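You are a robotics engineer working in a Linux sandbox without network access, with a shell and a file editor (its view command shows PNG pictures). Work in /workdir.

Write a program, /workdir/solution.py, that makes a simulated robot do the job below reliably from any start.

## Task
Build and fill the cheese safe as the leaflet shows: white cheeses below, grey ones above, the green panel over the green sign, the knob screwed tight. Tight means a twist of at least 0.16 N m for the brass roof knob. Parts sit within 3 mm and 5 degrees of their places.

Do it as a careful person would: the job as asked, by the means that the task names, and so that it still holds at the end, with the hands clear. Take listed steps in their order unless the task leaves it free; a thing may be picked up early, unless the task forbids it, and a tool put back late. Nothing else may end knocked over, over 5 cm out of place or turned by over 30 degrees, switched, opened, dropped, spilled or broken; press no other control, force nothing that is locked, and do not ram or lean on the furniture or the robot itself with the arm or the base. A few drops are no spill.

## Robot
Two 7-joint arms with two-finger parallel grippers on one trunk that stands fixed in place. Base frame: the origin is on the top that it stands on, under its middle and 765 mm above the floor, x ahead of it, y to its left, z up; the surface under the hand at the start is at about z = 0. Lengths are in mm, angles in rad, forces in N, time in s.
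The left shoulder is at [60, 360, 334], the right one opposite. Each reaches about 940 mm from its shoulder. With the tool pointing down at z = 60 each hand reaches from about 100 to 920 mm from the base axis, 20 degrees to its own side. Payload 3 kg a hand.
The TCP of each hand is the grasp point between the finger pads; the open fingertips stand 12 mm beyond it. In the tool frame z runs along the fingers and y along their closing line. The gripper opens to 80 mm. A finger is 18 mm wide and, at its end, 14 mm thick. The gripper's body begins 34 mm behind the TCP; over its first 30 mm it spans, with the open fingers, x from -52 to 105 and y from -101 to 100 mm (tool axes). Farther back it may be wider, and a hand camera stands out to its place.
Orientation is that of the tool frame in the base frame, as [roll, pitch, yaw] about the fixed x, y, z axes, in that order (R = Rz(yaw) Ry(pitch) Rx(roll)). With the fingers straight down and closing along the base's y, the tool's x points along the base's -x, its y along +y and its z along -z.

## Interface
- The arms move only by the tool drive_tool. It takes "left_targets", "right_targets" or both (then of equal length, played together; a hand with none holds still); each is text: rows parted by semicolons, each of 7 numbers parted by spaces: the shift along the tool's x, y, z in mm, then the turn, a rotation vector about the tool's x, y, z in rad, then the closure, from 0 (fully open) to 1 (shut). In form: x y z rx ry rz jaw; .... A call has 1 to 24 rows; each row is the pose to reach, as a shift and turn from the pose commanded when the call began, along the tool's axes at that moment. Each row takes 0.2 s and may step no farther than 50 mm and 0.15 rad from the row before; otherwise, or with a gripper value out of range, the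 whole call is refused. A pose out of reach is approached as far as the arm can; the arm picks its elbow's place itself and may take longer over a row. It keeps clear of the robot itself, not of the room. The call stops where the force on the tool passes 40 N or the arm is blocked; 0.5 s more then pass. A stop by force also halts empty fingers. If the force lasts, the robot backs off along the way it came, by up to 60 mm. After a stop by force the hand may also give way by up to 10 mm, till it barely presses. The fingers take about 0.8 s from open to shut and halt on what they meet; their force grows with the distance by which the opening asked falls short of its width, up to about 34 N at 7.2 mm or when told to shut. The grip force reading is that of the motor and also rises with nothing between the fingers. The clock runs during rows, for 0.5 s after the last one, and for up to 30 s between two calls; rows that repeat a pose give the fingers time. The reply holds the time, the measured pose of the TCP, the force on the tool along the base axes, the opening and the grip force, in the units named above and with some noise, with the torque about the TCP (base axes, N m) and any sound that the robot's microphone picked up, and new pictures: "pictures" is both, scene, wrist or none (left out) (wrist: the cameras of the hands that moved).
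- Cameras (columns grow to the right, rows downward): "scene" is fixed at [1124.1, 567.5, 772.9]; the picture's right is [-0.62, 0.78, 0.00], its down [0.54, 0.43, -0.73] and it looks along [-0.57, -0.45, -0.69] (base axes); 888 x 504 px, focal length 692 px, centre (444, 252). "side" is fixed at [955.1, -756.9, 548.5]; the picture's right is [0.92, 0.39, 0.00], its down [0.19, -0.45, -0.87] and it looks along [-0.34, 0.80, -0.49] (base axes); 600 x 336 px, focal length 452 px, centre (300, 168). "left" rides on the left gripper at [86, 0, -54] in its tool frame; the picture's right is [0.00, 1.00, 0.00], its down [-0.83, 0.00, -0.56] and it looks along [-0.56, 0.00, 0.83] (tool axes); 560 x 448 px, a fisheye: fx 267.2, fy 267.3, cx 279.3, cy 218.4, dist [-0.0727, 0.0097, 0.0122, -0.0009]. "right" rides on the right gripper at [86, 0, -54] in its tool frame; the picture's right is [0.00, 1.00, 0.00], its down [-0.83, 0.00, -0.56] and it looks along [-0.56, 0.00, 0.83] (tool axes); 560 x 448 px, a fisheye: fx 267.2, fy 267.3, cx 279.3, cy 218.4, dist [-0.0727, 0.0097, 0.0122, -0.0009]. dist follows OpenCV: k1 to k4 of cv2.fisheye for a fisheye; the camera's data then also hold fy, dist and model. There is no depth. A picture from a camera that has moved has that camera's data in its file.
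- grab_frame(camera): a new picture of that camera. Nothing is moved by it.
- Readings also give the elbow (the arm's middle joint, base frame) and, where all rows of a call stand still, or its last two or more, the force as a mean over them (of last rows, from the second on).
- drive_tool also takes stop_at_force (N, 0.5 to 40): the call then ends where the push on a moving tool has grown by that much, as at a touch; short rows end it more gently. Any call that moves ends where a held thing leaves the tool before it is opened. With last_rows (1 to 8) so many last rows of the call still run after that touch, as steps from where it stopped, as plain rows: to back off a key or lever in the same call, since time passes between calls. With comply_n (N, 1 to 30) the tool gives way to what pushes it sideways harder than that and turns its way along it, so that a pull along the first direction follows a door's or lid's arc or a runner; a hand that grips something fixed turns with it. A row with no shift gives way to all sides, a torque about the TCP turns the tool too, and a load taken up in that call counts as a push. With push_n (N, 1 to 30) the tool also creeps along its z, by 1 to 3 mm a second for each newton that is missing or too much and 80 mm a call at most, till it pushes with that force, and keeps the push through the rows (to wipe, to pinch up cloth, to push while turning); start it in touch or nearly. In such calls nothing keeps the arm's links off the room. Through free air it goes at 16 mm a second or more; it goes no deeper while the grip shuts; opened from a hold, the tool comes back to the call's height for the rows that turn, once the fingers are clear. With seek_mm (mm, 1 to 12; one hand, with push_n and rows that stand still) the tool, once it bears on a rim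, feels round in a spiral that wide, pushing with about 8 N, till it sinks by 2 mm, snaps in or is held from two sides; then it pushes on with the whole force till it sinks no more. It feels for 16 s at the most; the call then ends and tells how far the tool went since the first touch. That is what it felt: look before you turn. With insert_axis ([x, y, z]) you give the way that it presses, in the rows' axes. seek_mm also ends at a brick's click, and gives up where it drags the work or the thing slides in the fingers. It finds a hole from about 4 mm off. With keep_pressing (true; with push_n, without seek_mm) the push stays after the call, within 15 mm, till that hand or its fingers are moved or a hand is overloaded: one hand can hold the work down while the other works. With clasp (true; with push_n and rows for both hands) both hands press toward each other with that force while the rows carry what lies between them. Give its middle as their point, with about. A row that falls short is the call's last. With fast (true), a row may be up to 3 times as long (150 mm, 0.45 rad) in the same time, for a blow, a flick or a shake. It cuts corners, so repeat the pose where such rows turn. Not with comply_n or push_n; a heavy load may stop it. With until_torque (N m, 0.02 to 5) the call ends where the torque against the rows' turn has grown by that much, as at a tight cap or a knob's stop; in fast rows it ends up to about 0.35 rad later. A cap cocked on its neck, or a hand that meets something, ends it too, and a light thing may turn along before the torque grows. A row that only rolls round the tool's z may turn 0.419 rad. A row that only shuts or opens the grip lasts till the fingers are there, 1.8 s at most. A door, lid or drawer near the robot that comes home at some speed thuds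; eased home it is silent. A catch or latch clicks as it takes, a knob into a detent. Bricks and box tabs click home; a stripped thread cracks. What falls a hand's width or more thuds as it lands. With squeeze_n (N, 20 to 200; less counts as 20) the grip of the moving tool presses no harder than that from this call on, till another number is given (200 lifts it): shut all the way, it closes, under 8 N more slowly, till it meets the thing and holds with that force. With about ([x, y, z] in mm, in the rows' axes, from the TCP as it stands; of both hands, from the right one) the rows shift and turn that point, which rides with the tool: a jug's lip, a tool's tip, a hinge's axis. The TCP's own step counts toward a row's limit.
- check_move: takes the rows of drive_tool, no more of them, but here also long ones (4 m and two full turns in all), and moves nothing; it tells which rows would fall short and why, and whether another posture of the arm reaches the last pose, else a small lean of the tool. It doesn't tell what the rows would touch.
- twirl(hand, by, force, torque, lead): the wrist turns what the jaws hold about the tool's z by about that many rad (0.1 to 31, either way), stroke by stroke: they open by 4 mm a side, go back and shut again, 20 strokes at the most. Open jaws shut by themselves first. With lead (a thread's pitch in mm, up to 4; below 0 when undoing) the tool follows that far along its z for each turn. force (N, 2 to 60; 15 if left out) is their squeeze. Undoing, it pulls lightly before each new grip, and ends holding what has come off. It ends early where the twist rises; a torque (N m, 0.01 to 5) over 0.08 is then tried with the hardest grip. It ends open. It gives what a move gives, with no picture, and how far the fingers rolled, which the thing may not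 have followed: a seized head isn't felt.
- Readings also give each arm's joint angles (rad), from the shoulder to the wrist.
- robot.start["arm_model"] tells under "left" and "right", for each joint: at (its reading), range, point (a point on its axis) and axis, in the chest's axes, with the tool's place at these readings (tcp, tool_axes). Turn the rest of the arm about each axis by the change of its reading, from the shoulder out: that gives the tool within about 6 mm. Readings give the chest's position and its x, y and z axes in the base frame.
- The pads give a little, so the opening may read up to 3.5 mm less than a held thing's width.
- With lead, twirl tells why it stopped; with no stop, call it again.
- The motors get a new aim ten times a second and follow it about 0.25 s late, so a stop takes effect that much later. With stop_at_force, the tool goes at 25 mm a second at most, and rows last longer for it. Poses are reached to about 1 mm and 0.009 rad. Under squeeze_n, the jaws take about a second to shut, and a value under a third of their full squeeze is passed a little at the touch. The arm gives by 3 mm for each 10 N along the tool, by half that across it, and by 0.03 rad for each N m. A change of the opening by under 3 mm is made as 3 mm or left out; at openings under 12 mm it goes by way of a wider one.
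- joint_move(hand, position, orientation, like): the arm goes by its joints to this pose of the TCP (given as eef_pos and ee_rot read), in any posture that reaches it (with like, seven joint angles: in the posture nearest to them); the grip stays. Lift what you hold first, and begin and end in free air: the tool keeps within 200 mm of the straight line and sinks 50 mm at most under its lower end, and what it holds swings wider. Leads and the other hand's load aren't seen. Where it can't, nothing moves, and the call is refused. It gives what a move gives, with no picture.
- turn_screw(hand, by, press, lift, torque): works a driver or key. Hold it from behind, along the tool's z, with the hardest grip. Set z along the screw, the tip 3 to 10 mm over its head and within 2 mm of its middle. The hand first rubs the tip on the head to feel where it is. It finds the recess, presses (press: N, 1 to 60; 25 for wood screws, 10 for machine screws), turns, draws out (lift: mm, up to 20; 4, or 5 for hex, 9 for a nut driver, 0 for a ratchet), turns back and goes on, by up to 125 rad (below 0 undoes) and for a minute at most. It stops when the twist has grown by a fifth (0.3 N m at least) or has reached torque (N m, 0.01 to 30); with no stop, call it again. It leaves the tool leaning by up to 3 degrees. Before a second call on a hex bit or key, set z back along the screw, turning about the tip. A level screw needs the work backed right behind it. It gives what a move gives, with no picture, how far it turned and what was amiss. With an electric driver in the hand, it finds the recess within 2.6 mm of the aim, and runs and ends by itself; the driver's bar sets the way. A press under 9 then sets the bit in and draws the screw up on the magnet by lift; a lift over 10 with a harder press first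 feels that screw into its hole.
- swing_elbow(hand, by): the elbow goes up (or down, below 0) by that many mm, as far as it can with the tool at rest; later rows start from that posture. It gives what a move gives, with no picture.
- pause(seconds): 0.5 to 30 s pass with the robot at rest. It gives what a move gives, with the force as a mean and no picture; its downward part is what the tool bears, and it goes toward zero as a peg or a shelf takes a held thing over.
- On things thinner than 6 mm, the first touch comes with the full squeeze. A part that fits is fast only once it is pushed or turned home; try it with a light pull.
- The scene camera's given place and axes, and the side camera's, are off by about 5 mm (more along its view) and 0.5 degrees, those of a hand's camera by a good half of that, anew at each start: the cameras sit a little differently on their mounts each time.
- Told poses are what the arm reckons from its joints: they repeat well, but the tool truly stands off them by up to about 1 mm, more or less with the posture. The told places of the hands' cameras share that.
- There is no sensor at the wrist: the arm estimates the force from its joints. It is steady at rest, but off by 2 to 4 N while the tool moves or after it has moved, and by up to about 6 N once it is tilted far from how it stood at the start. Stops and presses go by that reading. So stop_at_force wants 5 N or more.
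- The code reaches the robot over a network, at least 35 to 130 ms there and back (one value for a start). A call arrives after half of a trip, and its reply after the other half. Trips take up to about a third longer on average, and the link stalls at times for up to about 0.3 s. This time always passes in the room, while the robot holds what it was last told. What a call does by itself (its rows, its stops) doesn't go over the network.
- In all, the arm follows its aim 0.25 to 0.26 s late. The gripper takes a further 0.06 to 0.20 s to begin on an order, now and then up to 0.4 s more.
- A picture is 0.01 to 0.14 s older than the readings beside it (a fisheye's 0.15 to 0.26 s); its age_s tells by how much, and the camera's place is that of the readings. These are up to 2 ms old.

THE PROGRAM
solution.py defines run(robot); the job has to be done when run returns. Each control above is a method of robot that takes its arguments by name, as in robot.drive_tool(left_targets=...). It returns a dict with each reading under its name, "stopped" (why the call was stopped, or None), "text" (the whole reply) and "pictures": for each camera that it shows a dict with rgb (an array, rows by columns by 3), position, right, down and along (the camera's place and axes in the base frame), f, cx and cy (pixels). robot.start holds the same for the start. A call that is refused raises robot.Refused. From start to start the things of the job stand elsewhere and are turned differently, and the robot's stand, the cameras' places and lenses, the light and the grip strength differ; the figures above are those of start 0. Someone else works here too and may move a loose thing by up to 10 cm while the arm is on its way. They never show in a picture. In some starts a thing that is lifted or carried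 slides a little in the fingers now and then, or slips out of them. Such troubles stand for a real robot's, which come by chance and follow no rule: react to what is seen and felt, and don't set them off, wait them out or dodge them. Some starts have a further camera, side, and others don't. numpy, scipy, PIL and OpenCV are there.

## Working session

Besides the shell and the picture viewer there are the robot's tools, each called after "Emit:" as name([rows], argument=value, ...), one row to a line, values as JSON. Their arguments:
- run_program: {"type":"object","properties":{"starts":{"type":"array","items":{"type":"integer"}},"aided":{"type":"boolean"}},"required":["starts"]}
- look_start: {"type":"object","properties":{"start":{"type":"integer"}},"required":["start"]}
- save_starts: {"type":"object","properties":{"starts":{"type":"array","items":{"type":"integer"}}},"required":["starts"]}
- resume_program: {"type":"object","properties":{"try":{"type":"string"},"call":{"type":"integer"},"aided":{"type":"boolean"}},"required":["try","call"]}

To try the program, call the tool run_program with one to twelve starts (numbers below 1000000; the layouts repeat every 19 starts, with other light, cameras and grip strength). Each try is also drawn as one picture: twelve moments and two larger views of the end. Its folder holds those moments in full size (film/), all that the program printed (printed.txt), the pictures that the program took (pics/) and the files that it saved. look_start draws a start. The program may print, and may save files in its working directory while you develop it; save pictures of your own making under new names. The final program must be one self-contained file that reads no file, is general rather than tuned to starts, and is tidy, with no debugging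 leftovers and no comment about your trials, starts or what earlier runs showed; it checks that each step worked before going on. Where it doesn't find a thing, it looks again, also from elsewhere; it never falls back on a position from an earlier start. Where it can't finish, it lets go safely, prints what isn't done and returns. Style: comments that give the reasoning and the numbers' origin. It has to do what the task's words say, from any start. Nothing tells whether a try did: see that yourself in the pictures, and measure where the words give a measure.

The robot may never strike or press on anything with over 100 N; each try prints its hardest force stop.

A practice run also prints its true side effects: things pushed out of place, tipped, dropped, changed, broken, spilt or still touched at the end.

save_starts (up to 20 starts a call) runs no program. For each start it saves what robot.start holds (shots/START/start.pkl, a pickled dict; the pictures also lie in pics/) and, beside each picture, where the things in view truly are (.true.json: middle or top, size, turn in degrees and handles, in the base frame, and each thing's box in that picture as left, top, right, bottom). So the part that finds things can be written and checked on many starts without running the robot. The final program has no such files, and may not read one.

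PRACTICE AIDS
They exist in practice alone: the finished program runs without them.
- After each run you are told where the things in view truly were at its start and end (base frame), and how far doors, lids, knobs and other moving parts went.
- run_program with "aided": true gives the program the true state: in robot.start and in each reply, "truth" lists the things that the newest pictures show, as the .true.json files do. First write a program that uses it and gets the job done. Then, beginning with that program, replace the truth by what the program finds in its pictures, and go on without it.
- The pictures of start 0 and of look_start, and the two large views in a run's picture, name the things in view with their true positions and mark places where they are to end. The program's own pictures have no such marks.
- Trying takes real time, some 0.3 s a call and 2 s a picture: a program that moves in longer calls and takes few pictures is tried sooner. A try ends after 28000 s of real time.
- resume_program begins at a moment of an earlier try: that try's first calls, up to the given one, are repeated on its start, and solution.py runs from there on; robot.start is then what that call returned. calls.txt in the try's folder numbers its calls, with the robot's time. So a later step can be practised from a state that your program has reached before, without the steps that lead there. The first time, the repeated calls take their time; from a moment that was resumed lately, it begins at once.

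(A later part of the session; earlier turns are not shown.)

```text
truly, at the end (base frame, mm): cheese safe base middle [539.0, 36.0, 14.0], turned 67.0 degrees; goat cheese dish middle [538.0, 36.0, 41.0], turned 67.0 degrees; cheese safe shelf middle [538.0, 35.0, 63.0], turned 67.0 degrees; white goat cheese middle [526.0, 9.0, 42.0], turned 38.0 degrees; white goat cheese middle [550.0, 63.0, 42.0], turned -113.0 degrees; ash goat cheese middle [549.0, 63.0, 85.0], turned -44.0 degrees; ash goat cheese middle [526.0, 8.0, 85.0], turned 12.0 degrees; grooved corner post middle [631.0, 73.0, 66.0], turned 67.0 degrees; grooved corner post middle [576.0, -56.0, 66.0], turned 67.0 degrees; grooved corner post middle [502.0, 128.0, 66.0], turned 66.0 degrees; grooved corner post middle [447.0, -1.0, 66.0], turned 67.0 degrees; plain gauze panel middle [511.0, -29.0, 75.0], turned -24.0 degrees; plain gauze panel middle [474.0, 64.0, 75.0], turned 67.0 degrees; plain gauze panel middle [566.0, 100.0, 75.0], turned -23.0 degrees; green gauze panel middle [603.0, 8.0, 75.0], turned 67.0 degrees; cheese safe roof middle [538.0, 35.0, 144.0], turned -113.0 degrees
.77 [ 0.1 -0.1  0. ] [-0.1  0.   0.1] 
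  safe 0.68 [-0.   0.3  0.2] [-0.   0.3 -0.1]
  held 0.73 [-0.1 -0.   0. ] [-0.  0.  0.] 
  safe 0.69 [ 0.3 -0.  -0.3] [ 0.  -0.1 -0. ]
  settled [ 0.   0.1 95.7] [ 0.2 -0.3 -0.2]
  held 0.76 [-0. -0.  0.] [-0.1 -0.  -0. ] 
      stop: stopped in row 8 (left hand): the force on the tool changed by as much as was asked; the commanded pose now lies on the row's line, as far along as th short [ 0.2 -0.9  4.9] [ 0.2 -0.3 -0.2] F [1.2 0.4 2. ] T [-0.07, 0.1, -0.14] 
  down: h 0.2 [1.2 0.4 2. ]
  safe 0.66 [ 0.  0. -0.] [ 0.  -0.1 -0.1]
  check 0.75 free 0.81 [-1.2  2.4  2.4] [ 0.8  1.1 -0.2]
=== advance roof call 330 t 696 real 873
plan roof for seat right [ 377.8 -292.2    8. ] yaw 67.7 tilt 0.0 hand 5] yaw -22.3 tilt 15.0 open 49.6 cost 2.2
  look 0.82 [-0.2 -0.1  0. ] [ 0.  -0.   0.2]
  look 0.78 [0.1 0.  0. ] [0. 0. 0.]
  between 0.70 [0.2 0.2 0. ] [0.2 0.2 0. ]
  grip 33.9 19.7 [-2.  -0.1 -1. ]
  held 0.74 [ 0.  -0.1 -0.2] [ 0.2  0.1 -0. ] 
  held 0.72 [ 0.1  0.  -0.1] [ 0. -0. -0.] 
  safe 0.68 [ 0.2  0.  -0. ] [-0.2 -0.2  0.5]
  settled [ 0.3 -0.1  7.5] [ 0.2 -0.2 -0.3]
  down: h -1.0 [-3.1 -1.9  5.5]
  check 0.80 free 0.80 [ 0.1  0.4 -1. ] [ 0.1 -0.2 -0.3]
=== advance knob call 347 t 734 real 916
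plan knob for seat right [ 534.6 -164.1    8. ] yaw 22.4 tilt 0.0 hand 1. ] yaw 67.4 tilt 0.0 open 46 cost 0.5
  look 0.72 [ 0.2  0.1 -0. ] [-0.   0.  -0.6]
  look 0.69 [0.2 0.4 0. ] [-0.   0.  -0.5]
  between 0.59 [0.  0.1 0. ] [-0.5  0.4 -0.1]
  grip 29.0 20.3 [-1.6 -1.6  0.9]
  held 0.66 [-0.5 -0.  -0. ] [-0.1  0.1  0. ] 
  held 0.64 [-0. -0. -0.] [-0.1  0.  -0. ] 
  safe 0.79 [-0.1  0.3 -0.6] [-0.  -0.  -0.4]
  held 0.60 [ 0.1 -0.1 -0. ] [-0.  0. -0.] 
  safe 0.80 [ 0.2  0.2 -0.1] [ 0.1 -0.   0.1]
  settled [ 0.   0.  15.9] [ 0.2  0.2 -0.3]
  down: h 6.6 [-2.3 -1.4  6.9]
  twirl 14.992 None [539.1  35.8 185.1] [-3.1  0.7  1.3] 45.1
  twirl 14.992 None [536.7  36.9 182.8] [-1.8 -0.7 -0.2] 45.1
  twirl 7.435 the twist at the wrist rose to the torque asked for [537.5  36.2 181.9] [-2.4  0.1  1.9] 45.1
  safe 0.80 [-0.8 -1.6 -0. ] [-0.   0.1 -0.3]
  check 0.75 free 0.76 [-0.2  0.9  0.1] [-0.2 -0.3 -0.6]
                                                                                                                                                                                                                                                                                                            
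done 16/16 real 1230 []

start 47: the program ran to its end; ended at 960 s after 381 calls; force stops 0; side effects: none; picture: runs/024_start47/film.png
truly, at the start (base frame, mm): cheese safe base middle [517.0, -12.0, 14.0], turned 87.0 degrees; goat cheese dish middle [624.0, -198.0, 26.0], turned 89.0 degrees; cheese safe shelf middle [603.0, -337.0, 48.0], turned 89.0 degrees; white goat cheese middle [612.0, 241.0, 19.0], turned 82.0 degrees; white goat cheese middle [474.0, 248.0, 19.0], turned 89.0 degrees; ash goat cheese middle [554.0, 246.0, 19.0], turned 89.0 degrees; ash goat cheese middle [353.0, 207.0, 17.0], turned 153.0 degrees; grooved corner post middle [635.0, 304.0, 66.0], turned 89.0 degrees; grooved corner post middle [555.0, 306.0, 66.0], turned 89.0 degrees; grooved corner post middle [475.0, 308.0, 66.0], turned 89.0 degrees; grooved corner post middle [395.0, 309.0, 66.0], turned 89.0 degrees; plain gauze panel middle [397.0, 413.0, 55.0], turned 89.0 degrees; plain gauze panel middle [477.0, 412.0, 55.0], turned 89.0 degrees; plain gauze panel middle [637.0, 408.0, 55.0], turned 89.0 degrees; green gauze panel middle [557.0, 410.0, 55.0], turned 89.0 degrees; cheese safe roof middle [337.0, -330.0, 33.0], turned -156.0 degrees
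truly, at the end (base frame, mm): cheese safe base middle [517.0, -12.0, 14.0], turned 87.0 degrees; goat cheese dish middle [516.0, -12.0, 41.0], turned 88.0 degrees; cheese safe shelf middle [517.0, -12.0, 63.0], turned 87.0 degrees; white goat cheese middle [515.0, -42.0, 42.0], turned 34.0 degrees; white goat cheese middle [519.0, 17.0, 42.0], turned -94.0 degrees; ash goat cheese middle [518.0, 17.0, 85.0], turned -79.0 degrees; ash goat cheese middle [516.0, -42.0, 85.0], turned 45.0 degrees; grooved corner post middle [590.0, 54.0, 66.0], turned 87.0 degrees; grooved corner post middle [583.0, -85.0, 66.0], turned 87.0 degrees; grooved corner post middle [450.0, 61.0, 66.0], turned 87.0 degrees; grooved corner post middle [444.0, -79.0, 66.0], turned 87.0 degrees; plain gauze panel middle [513.0, -82.0, 75.0], turned -3.0 degrees; plain gauze panel middle [447.0, -9.0, 75.0], turned 87.0 degrees; plain gauze panel middle [521.0, 58.0, 75.0], turned -3.0 degrees; green gauze panel middle [587.0, -16.0, 75.0], turned 87.0 degrees; cheese safe roof middle [517.0, -13.0, 144.0], turned -94.0 degrees
's line, as far along as t short [0.  0.2 1.8] [-0.1  0.  -0.5] F [-0.4  3.9 -1.9] T [-0.41, -0.05, 0.08] 
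  down: h -1.0 [-0.4  3.9 -1.9]
  check 0.81 free 0.82 [ 0.5  0.5 -1.1] [-0.1 -0.  -0.5]
=== advance knob call 345 t 730 real 938
plan knob None right [ 535.1 -164.1    8. ] yaw 21.8 tilt 0.0 hand  ] yaw 111.8 tilt 20.0 open 46 cost 4.6
  look 0.67 [-0.3  1.1  0. ] [-0.   0.  -0.1]
  look 0.49 [-0.   0.5  0. ] [-0.   0.   0.3]
  between 0.58 [ 0.1 -0.2  0. ] [-1.9 -0.8 -0.7]
  grip 29.2 41.7 [-1.   0.7 -0.1]
  held 0.42 [ 0.4  0.  -0.9] [ 0.6  1.6 -0.2] SLID 0.49
  aside knob [ 538. -264.    8.] yaw 0.0 tilt 0.0
  held 0.67 [-0.   0.2  0. ] [ 0. -0. -0.] 
      stop: stopped in row 3 (right hand): the force on the tool changed by as much as was asked; the commanded pose now lies on the row's line, as far along as t short [ 0.  -0.6  6. ] [-0.1 -0.1  0. ] F [-1.6  2.   1.9] T [-0.06, 0.17, 0.3] 
  down: h 0.9 [-1.6  2.   1.9]
  look 0.69 [-0.   1.3  0. ] [-0.   0.  -0.5]
=== advance knob call 360 t 757 real 970
plan knob for seat right [ 538.  -262.7    8. ] yaw -0.5 tilt 0.0 hand 1. ] yaw 44.5 tilt 0.0 open 46 cost 1.2
  look 0.75 [ 0.5 -1.2 -0. ] [-0.  0.  0.]
  look 0.76 [0.4 0.3 0. ] [-0.   0.   0.1]
  between 0.62 [0.6 0.4 0. ] [-0.1  0.3 -0. ]
  grip 28.8 41.6 [-0.2  2.1  0.1]
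  held 0.65 [-0.7  0.  -0. ] [-0.  0.  0.] 
  held 0.61 [ 0. -0. -0.] [-0.  0.  0.] 
  safe 0.84 [ 0.6  0.4 -0.6] [-0.   0.  -0.6]
  held 0.60 [-0. -0. -0.] [-0.  0.  0.] 
  safe 0.84 [-0.1  0.1 -0.1] [0. 0. 0.]
  settled [-0.2  0.  15.9] [-0.2 -0.1 -0.1]
      stop: stopped in row 2 (right hand): the force on the tool changed by as much as was asked; the commanded pose now lies on the row's line, as far along as t short [-0.2  1.   4. ] [-0.2  0.  -0.1] F [-1.9  1.5 -0.6] T [-0.26, 0.13, 0.32] 
  down: h 6.2 [-1.9  1.5 -0.6]
  twirl 14.992 None [518.1 -12.1 186.1] [-1.4  2.5  0.3] 45.0
  twirl 14.992 None [517.6 -12.9 185.1] [-0.9  2.3 -0.5] 45.4
  twirl 7.976 the twist at the wrist rose to the torque asked for [518.1 -13.8 184. ] [-0.9  2.3  0.2] 45.4
  safe 0.76 [-0.1 -0.6 -0.1] [ 0.  -0.1 -0.6]
  check 0.68 free 0.69 [-0.6  0.8 -0.2] [-0.4 -0.1 -0.7]
                                                                                                                                                                                                                                                                                                            
done 16/16 real 1299 []

start 50: the program ran to its end; ended at 979 s after 384 calls; force stops 0; side effects: none; picture: runs/024_start50/film.png
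truly, at the start (base frame, mm): cheese safe base middle [506.0, 34.0, 14.0], turned 75.0 degrees; goat cheese dish middle [685.0, -214.0, 26.0], turned 173.0 degrees; cheese safe shelf middle [653.0, -337.0, 48.0], turned 89.0 degrees; white goat cheese middle [684.0, 244.0, 19.0], turned 89.0 degrees; white goat cheese middle [524.0, 248.0, 19.0], turned 89.0 degrees; ash goat cheese middle [604.0, 246.0, 19.0], turned 89.0 degrees; ash goat cheese middle [490.0, 418.0, 19.0], turned 87.0 degrees; grooved corner post middle [685.0, 304.0, 66.0], turned 89.0 degrees; grooved corner post middle [605.0, 306.0, 66.0], turned 89.0 degrees; grooved corner post middle [525.0, 308.0, 66.0], turned 89.0 degrees; grooved corner post middle [445.0, 309.0, 66.0], turned 89.0 degrees; plain gauze panel middle [447.0, 413.0, 55.0], turned 89.0 degrees; plain gauze panel middle [527.0, 412.0, 55.0], turned 89.0 degrees; plain gauze panel middle [687.0, 408.0, 55.0], turned 89.0 degrees; green gauze panel middle [607.0, 410.0, 55.0], turned 89.0 degrees; cheese safe roof middle [410.0, -320.0, 34.0], turned 143.0 degrees
truly, at the end (base frame, mm): cheese safe base middle [506.0, 34.0, 14.0], turned 75.0 degrees; goat cheese dish middle [507.0, 34.0, 41.0], turned -105.0 degrees; cheese safe shelf middle [506.0, 35.0, 63.0], turned 75.0 degrees; white goat cheese middle [499.0, 5.0, 42.0], turned 44.0 degrees; white goat cheese middle [514.0, 64.0, 42.0], turned -92.0 degrees; ash goat cheese middle [499.0, 7.0, 85.0], turned 74.0 degrees; ash goat cheese middle [513.0, 63.0, 85.0], turned -18.0 degrees; grooved corner post middle [555.0, -51.0, 66.0], turned 75.0 degrees; grooved corner post middle [456.0, 120.0, 66.0], turned 75.0 degrees; grooved corner post middle [591.0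, 84.0, 66.0], turned 74.0 degrees; grooved corner post middle [420.0, -15.0, 66.0], turned 75.0 degrees; plain gauze panel middle [524.0, 102.0, 75.0], turned -15.0 degrees; plain gauze panel middle [487.0, -33.0, 75.0], turned -15.0 degrees; plain gauze panel middle [438.0, 53.0, 75.0], turned 75.0 degrees; green gauze panel middle [573.0, 16.0, 75.0], turned 75.0 degrees; cheese safe roof middle [506.0, 34.0, 144.0], turned 164.0 degrees
.75 [ 0.3 -0.  -0. ] [-0.   0.   0.1] 
  safe 0.70 [ 0.7 -0.   0.3] [ 0.  0. -0.]
  held 0.83 [-0. -0. -0.] [-0.  0.  0.] 
  safe 0.72 [-0.4  0.3 -0. ] [0.1 0.1 0.1]
  settled [-0.2  0.5 96.4] [-0.1  0.2 -0.5]
  held 0.78 [-0. -0. -0.] [-0.1 -0.   0. ] 
  down: h -0.1 [ 0.4 -0.8  7.1]
  safe 0.70 [ 0.1 -0.3  0.1] [ 0.  -0.1 -0.1]
  check 0.81 free 0.86 [ 1.9 -0.9  1.6] [-0.9 -0.9 -0.4]
=== advance roof call 336 t 718 real 921
plan roof for seat right [ 412.  -318.8    7.3] yaw 52.8 tilt 3.0 hand .8] yaw 52.7 tilt 12.5 open 49.6 cost 1.5
  look 0.88 [ 0.3 -0.1  0. ] [-0.2 -0.2  0. ]
  look 0.89 [-0.3  0.1  0.3] [-0. -0. -0.]
  between 0.84 [-0.   0.3  0. ] [ 0.2 -0.   0.1]
  grip 33.6 44.9 [-3.3 -0.3  1.4]
  held 0.86 [0.1 0.4 0.1] [-0.5 -0.2  0.1] 
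  held 0.84 [-0.  -0.1  0. ] [-0.1 -0.  -0. ] 
  safe 0.80 [-0.   0.1 -0.1] [-0.3 -0.1  0.1]
  settled [0.2 0.2 7.1] [-0.3 -0.3  0.2]
      stop: stopped in row 7 (right hand): the force on the tool changed by as much as was asked; the commanded pose now lies on the row's line, as far along as t short [-1.4  0.1  3.9] [-0.1 -0.2  0.3] F [-3.3 -0.6  0.7] T [0.21, -0.13, 0.2] 
  down: h -0.2 [-3.3 -0.6  0.7]
  check 0.83 free 0.83 [ 0.3 -0.2 -0.4] [-0.1  0.   0.4]
=== advance knob call 358 t 766 real 971
plan knob for seat right [ 585.2 -164.2    8. ] yaw 22.1 tilt 0.0 hand 1. ] yaw 67.1 tilt 0.0 open 46 cost 0.2
  look 0.77 [ 0.   1.4 -0. ] [-0.   0.  -0.6]
  look 0.75 [0.1 0.1 0. ] [-0.   0.  -0.4]
  between 0.63 [-0.4  0.4  0. ] [-0.7  0.6 -0.3]
  grip 28.9 44.7 [-0.7 -2.1  0.5]
  held 0.65 [-0.5  0.3 -0. ] [0.1 0.1 0. ] 
  held 0.60 [-0.1  0.  -0. ] [0.1 0.1 0. ] 
  safe 0.82 [ 0.   0.1 -0.3] [0.  0.1 0.3]
  held 0.58 [ 0.1  0.2 -0. ] [0. 0. 0.] 
  safe 0.84 [ 0.2 -0.   0.1] [-0. -0.  0.]
  settled [-0.1  0.1 15.6] [-0.2 -0.3 -0.3]
  down: h 6.4 [-3.5 -3.   7. ]
  twirl 14.992 None [506.2  34.2 186.8] [-0.1 -1.   1.2] 45.2
  twirl 14.992 None [504.9  33.7 184. ] [-2.  -1.4  0.5] 45.2
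  twirl 7.627 the twist at the wrist rose to the torque asked for [505.6  34.1 182.5] [-1.8 -0.5  1.9] 45.2
  safe 0.81 [-0.3 -0.7 -0.3] [-0.1 -0.1 -1.2]
  check 0.73 free 0.73 [-0.6  0.9  0. ] [-0.2 -0.3  0.9]
                                                                                                                                                                                                                                                                                                            
done 16/16 real 1300 []
```

```bash
cd /workdir; ls; ls src dev tmp | head -100; wc -l src/*.py; ls -d runs/* tries/* 2>/dev/null | tail -20
```

```text
dev
pics
runs
shots
solution.py
src
start0
tmp
dev:
allplans.py
build.py
data.py
dims.py
e1.py
e2.py
e3.py
e4.py
guard.py
held.py
helpers.py
lg.sh
mont.py
off.py
sub.py
t_dev.py
t_far.py
t_knob.py
t_reach.py
t_survey.py
vis.py
xlib.py

src:
a_geometry.py
b_shapes.py
c_sight.py
d_search.py
e_arm.py
f_scene.py
g_job.py

tmp:
a.png
a.txt
b.png
b.txt
cfg.json
ed.py
g0.png
g1.png
g2.png
leaf.pkl
m.png
m1.png
src_v1
src_v2
t.py
t2.py
v1.py
v2.py
  147 src/a_geometry.py
  289 src/b_shapes.py
  188 src/c_sight.py
  123 src/d_search.py
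  210 src/e_arm.py
  290 src/f_scene.py
  523 src/g_job.py
 1770 total
runs/021_start20
runs/021_start21
runs/021_start28
runs/021_start31
runs/021_start32
runs/021_start33
runs/022_start0
runs/023_start0
runs/024_start34
runs/024_start35
runs/024_start36
runs/024_start37
runs/024_start38
runs/024_start39
runs/024_start40
runs/024_start41
runs/024_start42
runs/024_start43
runs/024_start47
runs/024_start50
```

```bash
cd /workdir; cat src/a_geometry.py src/b_shapes.py
```

```text
import functools
import itertools

import cv2
import numpy as np
from scipy.spatial.transform import Rotation

rad = np.radians
UP = np.array([0.0, 0.0, 1.0])


# ---------------------------------------------------------------- geometry
# Poses are 4 x 4 matrices; lengths are in mm.

def shift(x=0.0, y=0.0, z=0.0):
    T = np.eye(4)
    T[:3, 3] = x, y, z
    return T


def turn(x=0.0, y=0.0, z=0.0):
    """The turn by this rotation vector."""
    T = np.eye(4)
    T[:3, :3] = Rotation.from_rotvec([x, y, z]).as_matrix()
    return T


def inv(T):
    out = np.eye(4)
    out[:3, :3] = T[:3, :3].T
    out[:3, 3] = -T[:3, :3].T @ T[:3, 3]
    return out


def carry(T, points):
    return np.asarray(points, float) @ T[:3, :3].T + T[:3, 3]


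def rotvec(T):
    return Rotation.from_matrix(T[:3, :3]).as_rotvec()


def yaw_of(T):
    return np.arctan2(T[1, 0] - T[0, 1], T[0, 0] + T[1, 1])


def tilt_of(T):
    return np.arccos(np.clip(T[2, 2], -1, 1))


def wrap(angle, period=2 * np.pi):
    return (angle + period / 2) % period - period / 2


def unit(v):
    v = np.asarray(v, float)
    return v / (np.linalg.norm(v, axis=-1, keepdims=True) + 1e-12)


def nudged(T, step, about):
    """T after a shift step[:3] and a turn step[3:] about a point, both in base axes."""
    return shift(*(about + step[:3])) @ turn(*step[3:]) @ shift(*-about) @ T


def apart(A, B):
    """Distance and angle between two poses."""
    return np.linalg.norm(A[:3, 3] - B[:3, 3]), np.linalg.norm(rotvec(inv(A) @ B))


def between(A, B, share):
    out = A @ turn(*rotvec(inv(A) @ B) * share)
    out[:3, 3] = A[:3, 3] + share * (B[:3, 3] - A[:3, 3])
    return out


def rectangle(width, depth, x=0.0, y=0.0):
    return np.array([[-1, -1], [1, -1], [1, 1], [-1, 1]]) * [width / 2, depth / 2] + [x, y]


def polygon(radius, corners, x=0.0, phase=0.0):
    a = phase + np.arange(corners) * 2 * np.pi / corners
    return np.c_[x + radius * np.cos(a), radius * np.sin(a)]


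def at_height(outline, z):
    return np.c_[outline, np.full(len(outline), float(z))]


class Solid:
    """A convex body between two outlines with matching corners, kept as its face planes."""

    def __init__(self, lower, upper):
        lower, upper = np.asarray(lower, float), np.asarray(upper, float)
        self.corners = np.vstack([lower, upper])
        self.middle = self.corners.mean(0)
        self.radius = np.linalg.norm(self.corners - self.middle, axis=1).max()
        self.lower, self.upper = lower, upper
        along = np.roll(lower, -1, 0) - lower
        caps = [np.cross(o[1] - o[0], o[2] - o[1]) for o in (lower, upper)]
        normals = unit(np.vstack([np.cross(along, upper - lower)] + caps))
        on = np.vstack([lower, lower[0], upper[0]])
        self.normals = normals * np.sign(((on - self.middle) * normals).sum(1))[:, None]
        self.offsets = (on * self.normals).sum(1)

    def distance(self, points):
        """Distance from the body (a lower bound beyond its edges), below 0 inside."""
        return (points @ self.normals.T - self.offsets).max(-1)

    def blocks(self, points, eye, grow):
        """Which of the sight lines from the points to the eye pass through the body."""
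        start = points @ self.normals.T - self.offsets - grow
        rate = (eye - points) @ self.normals.T
        rate[np.abs(rate) < 1e-9] = 1e-9
        t = -start / rate
        enter = np.where(rate < 0, t, 0).max(1).clip(0)
        leave = np.where(rate > 0, t, 1).min(1).clip(None, 1)
        return enter < leave

    def skin(self, gap):
        """Points all over the surface, about gap apart."""
        def line(a, b):
            return np.linspace(a, b, int(np.linalg.norm(b - a, axis=-1).max() / gap) + 2)
        quads = [(self.lower[k - 1], self.lower[k], self.upper[k - 1], self.upper[k])
                 for k in range(len(self.lower))]
        for cap in (self.lower, self.upper):
            quads += [(cap[k], cap[k + 1], cap[-1 - k], cap[-2 - k])
                      for k in range(len(cap) // 2 - 1)]
        sheets = []
        for a, b, c, d in quads:
            sides = line(np.array([a, c]), np.array([b, d]))
            sheets.append(line(sides[:, 0], sides[:, 1]).reshape(-1, 3))
        return np.unique(np.vstack(sheets).round(2), axis=0)


def prism(outline, low, high):
    return Solid(at_height(outline, low), at_height(outline, high))


def box(x0, x1, y0, y1, z0, z1):
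    return prism(rectangle(x1 - x0, y1 - y0, (x0 + x1) / 2, (y0 + y1) / 2), z0, z1)


def hand_down(yaw=0.0, pitch=0.0):
    """Fingers down. At yaw 0 the camera is on the robot's side; pitch makes it look steeper."""
    return turn(z=yaw) @ np.diag([-1.0, 1.0, -1.0, 1.0]) @ turn(y=pitch)


# ---------------------------------------------------------------- the kit and the hand

class Shape:
    """What a part looks like: solids for sight lines and clearance, edges to be fitted."""

    def __init__(self, name, solids, gap, pivot_z):
        self.name, self.solids, self.gap = name, solids, gap
        self.pivot = np.array([0.0, 0.0, pivot_z])
        self.points, self.tangents = np.zeros((0, 3)), np.zeros((0, 3))
        self.weights = np.zeros(0)
        self.rounds, self.rims, self.grasps, self.twins = [], [], [], [np.eye(4)]

    def skin(self):
        return np.vstack([solid.skin(7) for solid in self.solids])

    def bounds(self):
        return self.skin.min(0), self.skin.max(0)

    def distance(self, points):
        return np.min([solid.distance(points) for solid in self.solids], 0)

    def line(self, a, b, weight=1.0):
        a, b = np.asarray(a, float), np.asarray(b, float)
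        length = np.linalg.norm(b - a)
        count = max(1, round((length - 1.5) / self.gap))
        # The ends are left out: corners are blurred.
        share = (0.75 + (np.arange(count) + 0.5) / count * (length - 1.5)) / length
        self.add(a + share[:, None] * (b - a), np.tile(unit(b - a), (count, 1)), weight)

    def add(self, points, tangents, weight):
        self.points = np.vstack([self.points, points])
        self.tangents = np.vstack([self.tangents, tangents])
        self.weights = np.r_[self.weights, np.full(len(points), weight)]

    def loop(self, corners, weight=1.0):
        for a, b in zip(corners, np.roll(corners, -1, 0)):
            self.line(a, b, weight)

    def uprights(self, outline, low, high, weight=1.0):
        for x, y in outline:
            self.line((x, y, low), (x, y, high), weight)

    def circle(self, radius, z, x=0.0, weight=1.0):
        ring = polygon(1.0, round(2 * np.pi * radius / self.gap))
        self.add(at_height(ring * radius + [x, 0], z), at_height(ring[:, ::-1] * [-1, 1], 0), weight)

    def alike(self, turns, over=False):
        """It looks the same after so many equal turns about its z, and perhaps upside down."""
        self.twins = [turn(z=2 * np.pi * k / turns) for k in range(turns)]
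        if over:
            self.twins += [T @ shift(*self.pivot) @ turn(x=np.pi) @ shift(*-self.pivot) for T in self.twins]

    def grasp(self, z, yaw, width, pitches, cost=0.0, x=0.0):
        for pitch in pitches:
            self.grasps.append((shift(x, 0, z) @ hand_down(yaw, rad(pitch)), width, cost))

    def edges_from(self, eye):
        """Edge points, tangents and weights; round walls and rims have theirs where the eye puts them."""
        points, tangents, weights = [self.points], [self.tangents], [self.weights]
        for radius, low, high in self.rounds:
            far = np.hypot(eye[0], eye[1])
            if far > radius * 1.2:
                z = np.arange(low + self.gap / 2, high, self.gap)
                for side in (-1, 1):
                    a = np.arctan2(eye[1], eye[0]) + side * np.arccos(radius / far)
                    points.append(np.c_[np.tile(radius * np.array([np.cos(a), np.sin(a)]), (len(z), 1)), z])
                    tangents.append(np.tile(UP, (len(z), 1)))
                    weights.append(np.ones(len(z)))
        for radius, z, rounding, side in self.rims:
            out = at_height(polygon(1.0, round(2 * np.pi * (radius + rounding) / self.gap)), 0)
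            sight = eye - out * radius - z * UP
            across, up = (sight * out).sum(1), sight[:, 2]
            # The normal that the line of sight grazes, if the rounded quarter has it.
            angle = np.arctan2(up, across) + np.array([[-1], [1]]) * np.arccos(np.minimum(rounding / np.hypot(across, up), 1))
            for a in angle:
                keep = (np.cos(a) > 0) & (side * np.sin(a) > 0)
                normal = out[keep] * np.cos(a[keep, None]) + UP * np.sin(a[keep, None])
                points.append(out[keep] * radius + z * UP + rounding * normal)
                tangents.append(unit(np.cross(normal, sight[keep])))
                weights.append(np.ones(keep.sum()))
        return np.vstack(points), np.vstack(tangents), np.concatenate(weights)


class Thing:
    """A shape at a pose. Once it is built in, seat is its pose in the base's axes."""

    def __init__(self, shape, pose):
        self.shape, self.pose, self.name, self.seat = shape, pose, shape.name, None
        self.hinge = shift(*shape.pivot)    # the axes, in its own, about which a fit moves it
        self.flat = False       # known to lie flat on the table or a tray
        self.doubted = False    # one picture has already missed it where it really was

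    @property
    def pivot(self):
        return carry(self.pose, self.shape.pivot)

    @property
    def skin(self):
        return carry(self.pose, self.shape.skin)


def leeway(shift_mm, height_mm, tilt, spin):
    return np.array([shift_mm, shift_mm, height_mm, tilt, tilt, spin], float)


FIXED = leeway(1e-3, 1e-3, 1e-5, 1e-5)
MOUNT_LEEWAY = leeway(3, 3, 0.01, 0.01)

# The kit's sizes were measured in the hand cameras' pictures. Every part has its origin in
# the middle of its underside. The base's x runs along its slots; its green sign is at -y.
BASE_TOP, TRAY_TOP = 28.0, 8.0
POST_PLACE, POST_HEIGHT, SOCKET_DEPTH = 70.0, 115.0, 20.0
RING_PLACE, DISH_PLATE, SHELF_PLATE = 30.0, 8.0, 51.0
RECESS_DEPTH, SLOT_DEPTH, LIP_DEPTH = 5.0, 5.0, 5.0
PANEL_HEIGHT, BLOCK_TOP, STUD_TOP = 94.0, 42.0, 55.0
HOLDER_PLACES, POST_ROW, PANEL_ROW = (-120, -40, 40, 120), -40.0, 64.0
LEAFLET_LEAN = turn(y=-0.55)


def make_base():
    # The solid ends just under the top, so that what lies flush with the top counts as seen.
    s = Shape("base", [box(-92, 92, -92, 92, 0, BASE_TOP - 0.5)], 4.0, BASE_TOP)
    s.loop(at_height(rectangle(183.5, 183.5), BASE_TOP), 0.6)
    s.uprights(rectangle(184, 184), 2, BASE_TOP, 0.3)
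    for x, y in rectangle(2 * POST_PLACE, 2 * POST_PLACE):
        s.loop(at_height(rectangle(22.4, 22.4, x, y), BASE_TOP), 1.5)
    for y in (-47, 47):
        s.loop(at_height(rectangle(101.2, 9, 0, y), BASE_TOP))
    s.loop(at_height(rectangle(113.3, 57.2), BASE_TOP), 0.6)
    s.alike(2)
    return s


def add_rings_and_tab(s, plate):
    tab_top = plate + 28
    for x in (-RING_PLACE, RING_PLACE):
        s.solids.append(prism(polygon(24.5, 12, x), plate, plate + 4))
        s.circle(24.7, plate + 3.8, x, 0.3)
        s.circle(22.0, plate + 3.8, x, 0.3)
    s.solids.append(box(-6, 6, -15, 15, plate, tab_top - 1.5))
    s.loop(at_height(rectangle(11.6, 29.6), tab_top - 0.8), 0.5)
    s.uprights(rectangle(11.8, 28.8), plate + 4, tab_top - 3, 0.5)
    s.alike(2)
    # The fingertips, 12 mm beyond the TCP, stay 4 mm over the rings.
    s.grasp(plate + 20.5, np.pi / 2, 12, (0, -15, 15))
    s.grasp(plate + 20.5, 0, 30, (0, -15, 15), cost=3)


def make_dish():
    s = Shape("dish", [box(-56, 56, -28, 28, 0, DISH_PLATE)], 3.0, DISH_PLATE)
    s.loop(at_height(rectangle(112, 56), DISH_PLATE))
    s.loop(at_height(rectangle(112, 56), 0), 0.5)
    add_rings_and_tab(s, DISH_PLATE)
    return s


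def make_shelf():
    s = Shape("shelf", [box(-55, 55, -51, 51, 46, SHELF_PLATE)], 3.5, 40)
    s.loop(at_height(rectangle(110, 102), SHELF_PLATE))
    for y in (-47, 47):
        s.solids.append(box(-50, 50, y - 4, y + 4, 0, 46))
        s.loop(at_height(rectangle(100, 8, 0, y), 0), 1.5)
        s.uprights(rectangle(100, 8, 0, y), 0, 46, 1.5)
    for x in (-55, 55):
        s.line((x, -51, 46), (x, 51, 46), 0.5)
    add_rings_and_tab(s, SHELF_PLATE)
    return s


def make_cheese():
    r, f = 20.35, 4.3       # the radius as it shows, and that of its rounded rims
    layers = [at_height(polygon(q, 16), z) for q, z in ((r - f, 0), (20, f), (20, 22 - f), (r - f, 22))]
    s = Shape("cheese", [Solid(a, b) for a, b in zip(layers, layers[1:])], 2.5, 11)
    s.rims += [(r - f, 22 - f, f, 1), (r - f, f, f, -1)]
    s.rounds.append((r, f, 22 - f))
    s.alike(24, over=True)
    # The lower corner of a leaning fingertip has to stay over the 4 mm ring, too.
    s.grasp(19.5, 0, 40, (0,))
    s.grasp(21.5, 0, 40, (-15, 15))
    s.grasp(22.5, 0, 40, (-30, 30, 38, 45))
    return s


def make_post():
    arm = np.array([[11, -11], [11, -3.6], [6, -3.6], [6, 3.6], [11, 3.6]])
    outline = np.vstack([arm @ turn(z=k * np.pi / 2)[:2, :2].T for k in range(4)])
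    s = Shape("post", [box(-6, 6, -6, 6, 0, POST_HEIGHT)], 2.5, POST_HEIGHT / 2)
    s.solids += [prism(rectangle(7.4, 7.4, x, y), 0, POST_HEIGHT) for x, y in rectangle(14.6, 14.6)]
    s.loop(at_height(outline, POST_HEIGHT), 2)
    s.loop(at_height(outline, 0), 2)
    s.uprights(outline[np.abs(outline).max(1) > 10], 0, POST_HEIGHT, 0.6)
    s.alike(4, over=True)
    s.grasp(POST_HEIGHT - 17, 0, 22, (0, -15, 15, -30, 30))
    return s


def make_panel():
    s = Shape("panel", [box(-63.5, 63.5, -3, 3, z, z + 13) for z in (0, 81)], 3.0, PANEL_HEIGHT / 2)
    s.solids += [box(x, x + 16.25, -3, 3, 13, 81) for x in (-63.5, 47.25)]
    s.solids.append(box(-48, 48, -0.5, 0.5, 13, 81))
    for z in (0, PANEL_HEIGHT):
        s.loop(at_height(rectangle(127, 6), z))
        # The hand that holds it sees it edge on: then its corners and joints tell the most.
        for x, weight in ((-63.5, 4), (-47.25, 1), (47.25, 3), (63.5, 4)):
            s.line((x, -3, z), (x, 3, z), weight)
    s.uprights(rectangle(127, 6), 0, PANEL_HEIGHT)
    for y in (-3, 3):
        s.loop(np.array([[x, y, z] for x, z in rectangle(94.5, 68, 0, 47)]), 0.4)
    s.alike(2, over=True)
    s.grasp(PANEL_HEIGHT - 6.5, 0, 6, (0, -15, 15))
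    return s


def make_roof():
    eave, ridge, block = rectangle(178, 178), rectangle(39.4, 39.4), rectangle(33.6, 33.6)
    s = Shape("roof", [prism(eave, 0, 10.8), Solid(at_height(eave, 10.8), at_height(ridge, 25.7)),
                       prism(block, 25.7, BLOCK_TOP), prism(polygon(3, 8), BLOCK_TOP, STUD_TOP)], 3.5, 20)
    s.loop(at_height(eave, 10.8))
    s.loop(at_height(eave, 0), 0.5)
    s.uprights(eave, 0, 10.8)
    for a, b in zip(at_height(eave, 10.8), at_height(ridge, 25.7)):
        s.line(a, b, 0.3)
    s.loop(at_height(block, BLOCK_TOP - 0.3), 1.5)
    s.loop(at_height(block, 25.7))
    s.uprights(block, 25.7, BLOCK_TOP)
    s.alike(4)
    s.grasp(BLOCK_TOP - 1, 0, 33.6, (0,))
    s.grasp(BLOCK_TOP + 0.5, 0, 33.6, (-15, 15, -25, 25))
    return s


def make_knob():
    head = polygon(15 / np.cos(np.pi / 8), 8, phase=np.pi / 8)
    dome = Solid(at_height(head, 26.6), at_height(head * 0.45, 32))
    s = Shape("knob", [prism(polygon(9.8, 12), 0, 16.6), prism(head, 16.6, 26.6), dome], 2.0, 20)
    s.loop(at_height(head, 26.6))
    s.loop(at_height(head, 16.6), 0.7)
    s.circle(9.8, 0)
    s.rounds.append((9.8, 0, 16))
    s.alike(8)
    s.grasp(23, 0, 30, (0, -20, 20, -35, 35, 45))
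    return s


def make_tray(name="tray"):
    s = Shape(name, [prism(rectangle(329, 268.5), 0, TRAY_TOP - 0.5)], 5.0, TRAY_TOP)
    s.loop(at_height(rectangle(313.6, 253.3), TRAY_TOP))        # where its dark mat ends
    s.alike(2)
    return s


def make_rack():
    """The other tray, with a row of holders for posts and one for panels."""
    s = make_tray("rack")
    s.alike(1)
    for x in HOLDER_PLACES:
        for outline, top in ((rectangle(33.3, 33.3, x, POST_ROW), 20), (rectangle(19.8, 89.5, x, PANEL_ROW), 24)):
            s.solids.append(prism(outline, TRAY_TOP, top))
            s.loop(at_height(outline, top))
    return s


def make_leaflet():
    """The card, 424 by 301, leaning back toward -x, and its flat foot."""
    card = [carry(LEAFLET_LEAN, at_height(rectangle(6, 424, -3), z)) for z in (0, 301)]
    s = Shape("leaflet", [Solid(*card), box(-170, -5, -212, 212, 0, 6)], 8.0, 0)
    s.loop(carry(LEAFLET_LEAN, [[0, -212, 0], [0, 212, 0], [0, 212, 301], [0, -212, 301]]))
    return s


BASE, DISH, SHELF, CHEESE, POST = make_base(), make_dish(), make_shelf(), make_cheese(), make_post()
PANEL, ROOF, KNOB = make_panel(), make_roof(), make_knob()
TRAY, RACK, LEAFLET = make_tray(), make_rack(), make_leaflet()
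KIT = {ROOF: 1, SHELF: 1, DISH: 1, KNOB: 1, POST: 4, PANEL: 4, CHEESE: 4}

# The hand in the tool's axes, from its data sheet and from pictures by the other hand:
# body, the box on its back, camera and camera arm.
HAND = [box(-18, 18, -101, 101, -50, -34), box(-31, 31, -101, 101, -112, -50),
        box(-52, -25, -18, 18, -90, -48), box(74, 110, -22, 22, -82, -44), box(28, 86, -16, 16, -98, -64)]
FINGER = [box(-9.5, 9.5, 0, 15, -6, 12.5), box(-11, 11, 2, 27, -34, -6)]
ARM = Shape("arm", HAND + [box(-11, 11, -67, 67, -34, 12.5), prism(polygon(95, 8), -330, -112)], 8.0, 0)


def finger_poses(opening):
    return [turn(z=a) @ shift(y=opening / 2) for a in (0, np.pi)]
```

```bash
cd /workdir; cat src/e_arm.py
```

```text
# ---------------------------------------------------------------- the arms

class Trouble(Exception):
    """A step went otherwise than planned."""


class Arm:
    """One arm: its readings, the pose last commanded, and the ways to move it."""

    # From the arm model: the upper arm, the forearm and the angle of its crank, the way from
    # the wrist across to the last link, and from there down to the TCP.
    UPPER, LOWER, CRANK, WRIST, FLANGE = 326.6, 392.8, 0.21, 88.0, 207.0

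    def __init__(self, robot, name):
        self.robot, self.name = robot, name
        start = robot.start
        model = start["arm_model"][name]
        self.shoulder = start["chest position"] + np.array(model["point"][1]) @ np.array(start["chest axes"])
        self.side = np.sign(self.shoulder[1])
        self.roll_range = np.array(model["range"][6]) * np.sign(np.dot(model["axis"][6], model["tool_axes"][2]))
        self.held, self.in_hand, self.width, self.origin = None, None, 0.0, None
        self.note(start)
        self.aim, self.jaw = self.pose, max(0.0, 1 - self.opening / 80)
        self.mount = inv(self.pose) @ camera_pose(start["pictures"][name])

    def note(self, reply):
        self.pose = shift(*reply[self.name + "_eef_pos"])
        self.pose[:3, :3] = Rotation.from_euler("xyz", reply[self.name + "_ee_rot"]).as_matrix()
        self.opening = reply[self.name + "_opening"]
        self.force = np.array(reply[self.name + "_wrist_force"], float)
        self.reply = reply
        if self.held:
            self.held.pose = self.pose @ self.in_hand

    def posture(self, T):
        """The wrist, the forearm's way, and the way from wrist to last link, with the elbow up."""
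        axis = T[:3, 2]
        flange = T[:3, 3] - self.FLANGE * axis
        forearm = (flange - self.shoulder) * [1, 1, 0]
        for _ in range(3):
            out = unit(forearm - axis * (forearm @ axis))
            wrist = flange - self.WRIST * out
            far, line = np.linalg.norm(wrist - self.shoulder), unit(wrist - self.shoulder)
            bend = np.arccos(min(1, (far ** 2 + self.LOWER ** 2 - self.UPPER ** 2) / (2 * far * self.LOWER)))
            bend += self.CRANK
            forearm = np.cos(bend) * line + np.sin(bend) * unit(line * line[2] - UP)
        return wrist, forearm, out

    def roll(self, T):
        """The last joint's angle about the tool's z; it is 0 with the camera on the wrist's side."""
        back, middle = -self.posture(T)[2], self.roll_range.mean()
        return middle + wrap(np.arctan2(np.cross(back, T[:3, 0]) @ T[:3, 2], back @ T[:3, 0]) - middle)

    def strain(self, T):
        """0 for an easy pose; 1 where the arm is stretched or folded, or its wrist at an end."""
        wrist, forearm, out = self.posture(T)
        far = np.linalg.norm(wrist - self.shoulder)
        spare = np.ptp(self.roll_range) / 2 - abs(self.roll(T) - self.roll_range.mean())
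        spare -= 0.12 + 0.2 * tilt_of(T @ turn(x=np.pi))
        return max(0.0, (far - 640) / 68, (300 - far) / 70, 1 - spare / 0.4, (0.4 - forearm @ out) / 0.3)

    def legs(self, A, B):
        """Poses from A to B that turn the way round which the last joint allows."""
        first, last = self.roll(A), self.roll(B)
        far, angle = apart(A, B)
        count = 1 if far < 100 and angle < 0.3 else int(max(abs(last - first), angle) / 1.2) + 1
        poses = [A]
        for share in np.arange(1, count) / count:
            axis = unit((1 - share) * A[:3, 2] + share * B[:3, 2])
            T = shift(*((1 - share) * A[:3, 3] + share * B[:3, 3]))
            T[:3, 2] = axis
            back = -self.posture(T)[2]
            T[:3, 0], T[:3, 1] = back, np.cross(axis, back)
            poses.append(T @ turn(z=(1 - share) * first + share * last))
        return poses + [B]

    def line(self, A, B, step=45.0, swing=0.13):
        """Poses on the way from A to B, at most step mm and swing rad apart."""
        poses, legs = [], self.legs(A, B)
        for P, Q in zip(legs, legs[1:]):
            far, angle = apart(P, Q)
            count = int(max(far / step, angle / swing)) + 1
            poses += [between(P, Q, (k + 1) / count) for k in range(count)]
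        return poses

    def drive(self, poses, **options):
        """One call. Returns why it stopped, or None."""
        back = inv(self.aim)
        rows = [np.r_[(back @ T)[:3, 3], rotvec(back @ T), self.jaw] for T in poses]
        text = "; ".join(" ".join("%.4f" % value for value in row) for row in rows)
        reply = self.robot.drive_tool(**{self.name + "_targets": text}, **options)
        self.note(reply)
        far, angle = apart(self.pose, poses[-1])
        if reply["stopped"]: log('      stop:', reply["stopped"][:150], 'short', delta(poses[-1], self.pose), 'F', self.force, 'T', reply[self.name + '_wrist_torque'], reply.get('sound', ''))  #D
        # After a stop, or at the end of its reach, the robot's aim is where the tool is.
        short = "out of reach" in reply["text"]
        self.aim = self.pose if reply["stopped"] or short else poses[-1]
        if self.has_lost():
            raise Trouble("the %s slipped out of the fingers" % self.held.name)
        if short and (far > 3 or angle > 0.03):
            raise Trouble("the %s arm is at the end of its reach" % self.name)
        return reply["stopped"]

    def take(self, part, hold):
        """The pads have centred the part between them and squared it to their faces."""
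        off = inv(part.pose @ hold) @ self.pose
        self.held, self.width, self.origin = part, self.opening, part.pose
        self.carry_at(self.pose @ inv(hold @ shift(off[0, 3], 0, off[2, 3]) @ turn(y=rotvec(off)[1])))

    def carry_at(self, pose):
        self.held.pose, self.in_hand = pose, inv(self.pose) @ pose
        self.held.hinge = inv(self.in_hand)

    def release(self):
        self.grip(self.width + 12)
        self.held.hinge, self.held = shift(*self.held.shape.pivot), None

    def has_lost(self):
        return self.held is not None and self.jaw == 1 and self.opening < self.width - 3

    def follow(self, poses, look=False, **options):
        """Any number of poses, in calls that each turn by less than half a turn."""
        for k in range(0, len(poses), 22):
            if look and k + 22 >= len(poses):
                options["pictures"] = "wrist"
            stopped = self.drive(poses[k:k + 22], **options)
            if stopped:
                return stopped
        return None

    def move(self, *goals, step=45.0, look=False):
        """Through free air; each goal is repeated, so that no corner is cut.

        With look, it returns the view from the last one. The arm follows 0.25 s late and the
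        picture is as much older again, so two more rows stand still.
        """
        poses = []
        for A, B in zip((self.aim,) + goals, goals):
            poses += self.line(A, B, step) + [B]
        stopped = self.follow(poses + [goals[-1]] * 2 * look, look)
        far, angle = apart(self.pose, goals[-1])
        if stopped or far > 6 or angle > 0.05:
            raise Trouble("the %s arm did not arrive (%s)" % (self.name, stopped or "something holds it back"))
        return self.view() if look else None

    def swing(self):
        """The angle by which the elbow has strayed from its highest place."""
        line = unit(self.posture(self.pose)[0] - self.shoulder)
        elbow = self.reply[self.name + "_elbow"] - self.shoulder
        return np.arccos(np.clip(unit(np.cross(line, elbow)) @ unit(np.cross(line, UP)), -1, 1))

    def raise_elbow(self):
        """Clearances are reckoned with the elbow up, but a leaning tool draws it aside."""
        if self.swing() > 0.25:
            was = self.swing(), self.reply['clock'], self.pose  #D
            self.note(self.robot.swing_elbow(hand=self.name, by=300))
            log('      elbow %.2f -> %.2f in %.1f s' % (was[0], self.swing(), self.reply['clock'] - was[1]), delta(was[2], self.pose), 'aim', delta(self.aim, self.pose), self.reply['stopped'], np.round(self.reply[self.name + '_joint angles'], 1))  #D

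    def feel(self, goal, force, step=5.0):
        """Go slowly toward the goal; True if a touch ended it."""
        return bool(self.follow(self.line(self.aim, goal, step), stop_at_force=force))

    def grip(self, opening, **options):
        self.jaw = float(np.clip(1 - opening / 80, 0, 1))
        return self.drive([self.aim], **options)

    def settle(self, goal, tip, within):
        """Bring the point tip (tool axes) to where the goal puts it, sideways within so many mm.

        The joints stick: a step under 1 mm does nothing. So the tool backs off and creeps in
        again, each time aiming beside the goal by what it missed the time before.
        """
        bias = np.zeros(3)
        for _ in range(5):
            aim = shift(*bias) @ goal
            away = unit(self.shoulder * [1, 1, 0] - goal[:3, 3] * [1, 1, 0])
            away = 4 * (away + np.cross(UP, away) + 1.4 * UP)
            creep = [shift(*away * share) @ aim for share in (1, 0.6, 0.3, 0.15, 0, 0)]
            if self.follow(self.line(self.aim, creep[0], 20) + creep):
                raise Trouble("the %s hand met something" % self.name)
            miss = carry(goal, tip) - carry(self.pose, tip)
            if np.hypot(*miss[:2]) < within:
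                break
            bias += 0.7 * miss

    def twirl(self, by, torque):
        """Screw with the knob's pitch of 1 mm. Returns the angle rolled and whether the twist was reached."""
        reply = self.robot.twirl(hand=self.name, by=by, force=20, torque=torque, lead=np.sign(by))
        self.note(reply)
        self.aim, self.jaw = self.pose, 1 - self.opening / 80
        log('  twirl', reply["fingers rolled"], reply["stopped"], self.pose[:3, 3], self.force, self.opening)  #D
        return abs(reply["fingers rolled"]), "torque" in (reply["stopped"] or "")

    def look(self):
        self.drive([self.aim] * 2, pictures="wrist")
        return self.view()

    def view(self):
        view = View(self.reply["pictures"][self.name], self.name, self.pose @ self.mount)
        view.tool = self.pose
        view.blockers = [(HAND[:2], self.pose)] + [(FINGER, self.pose @ T) for T in finger_poses(self.opening)]
        return view


def camera_pose(picture):
    T = shift(*picture["position"])
    T[:3, :3] = Rotation.from_matrix(np.array([picture[k] for k in ("right", "down", "along")]).T).as_matrix()
    return T
```

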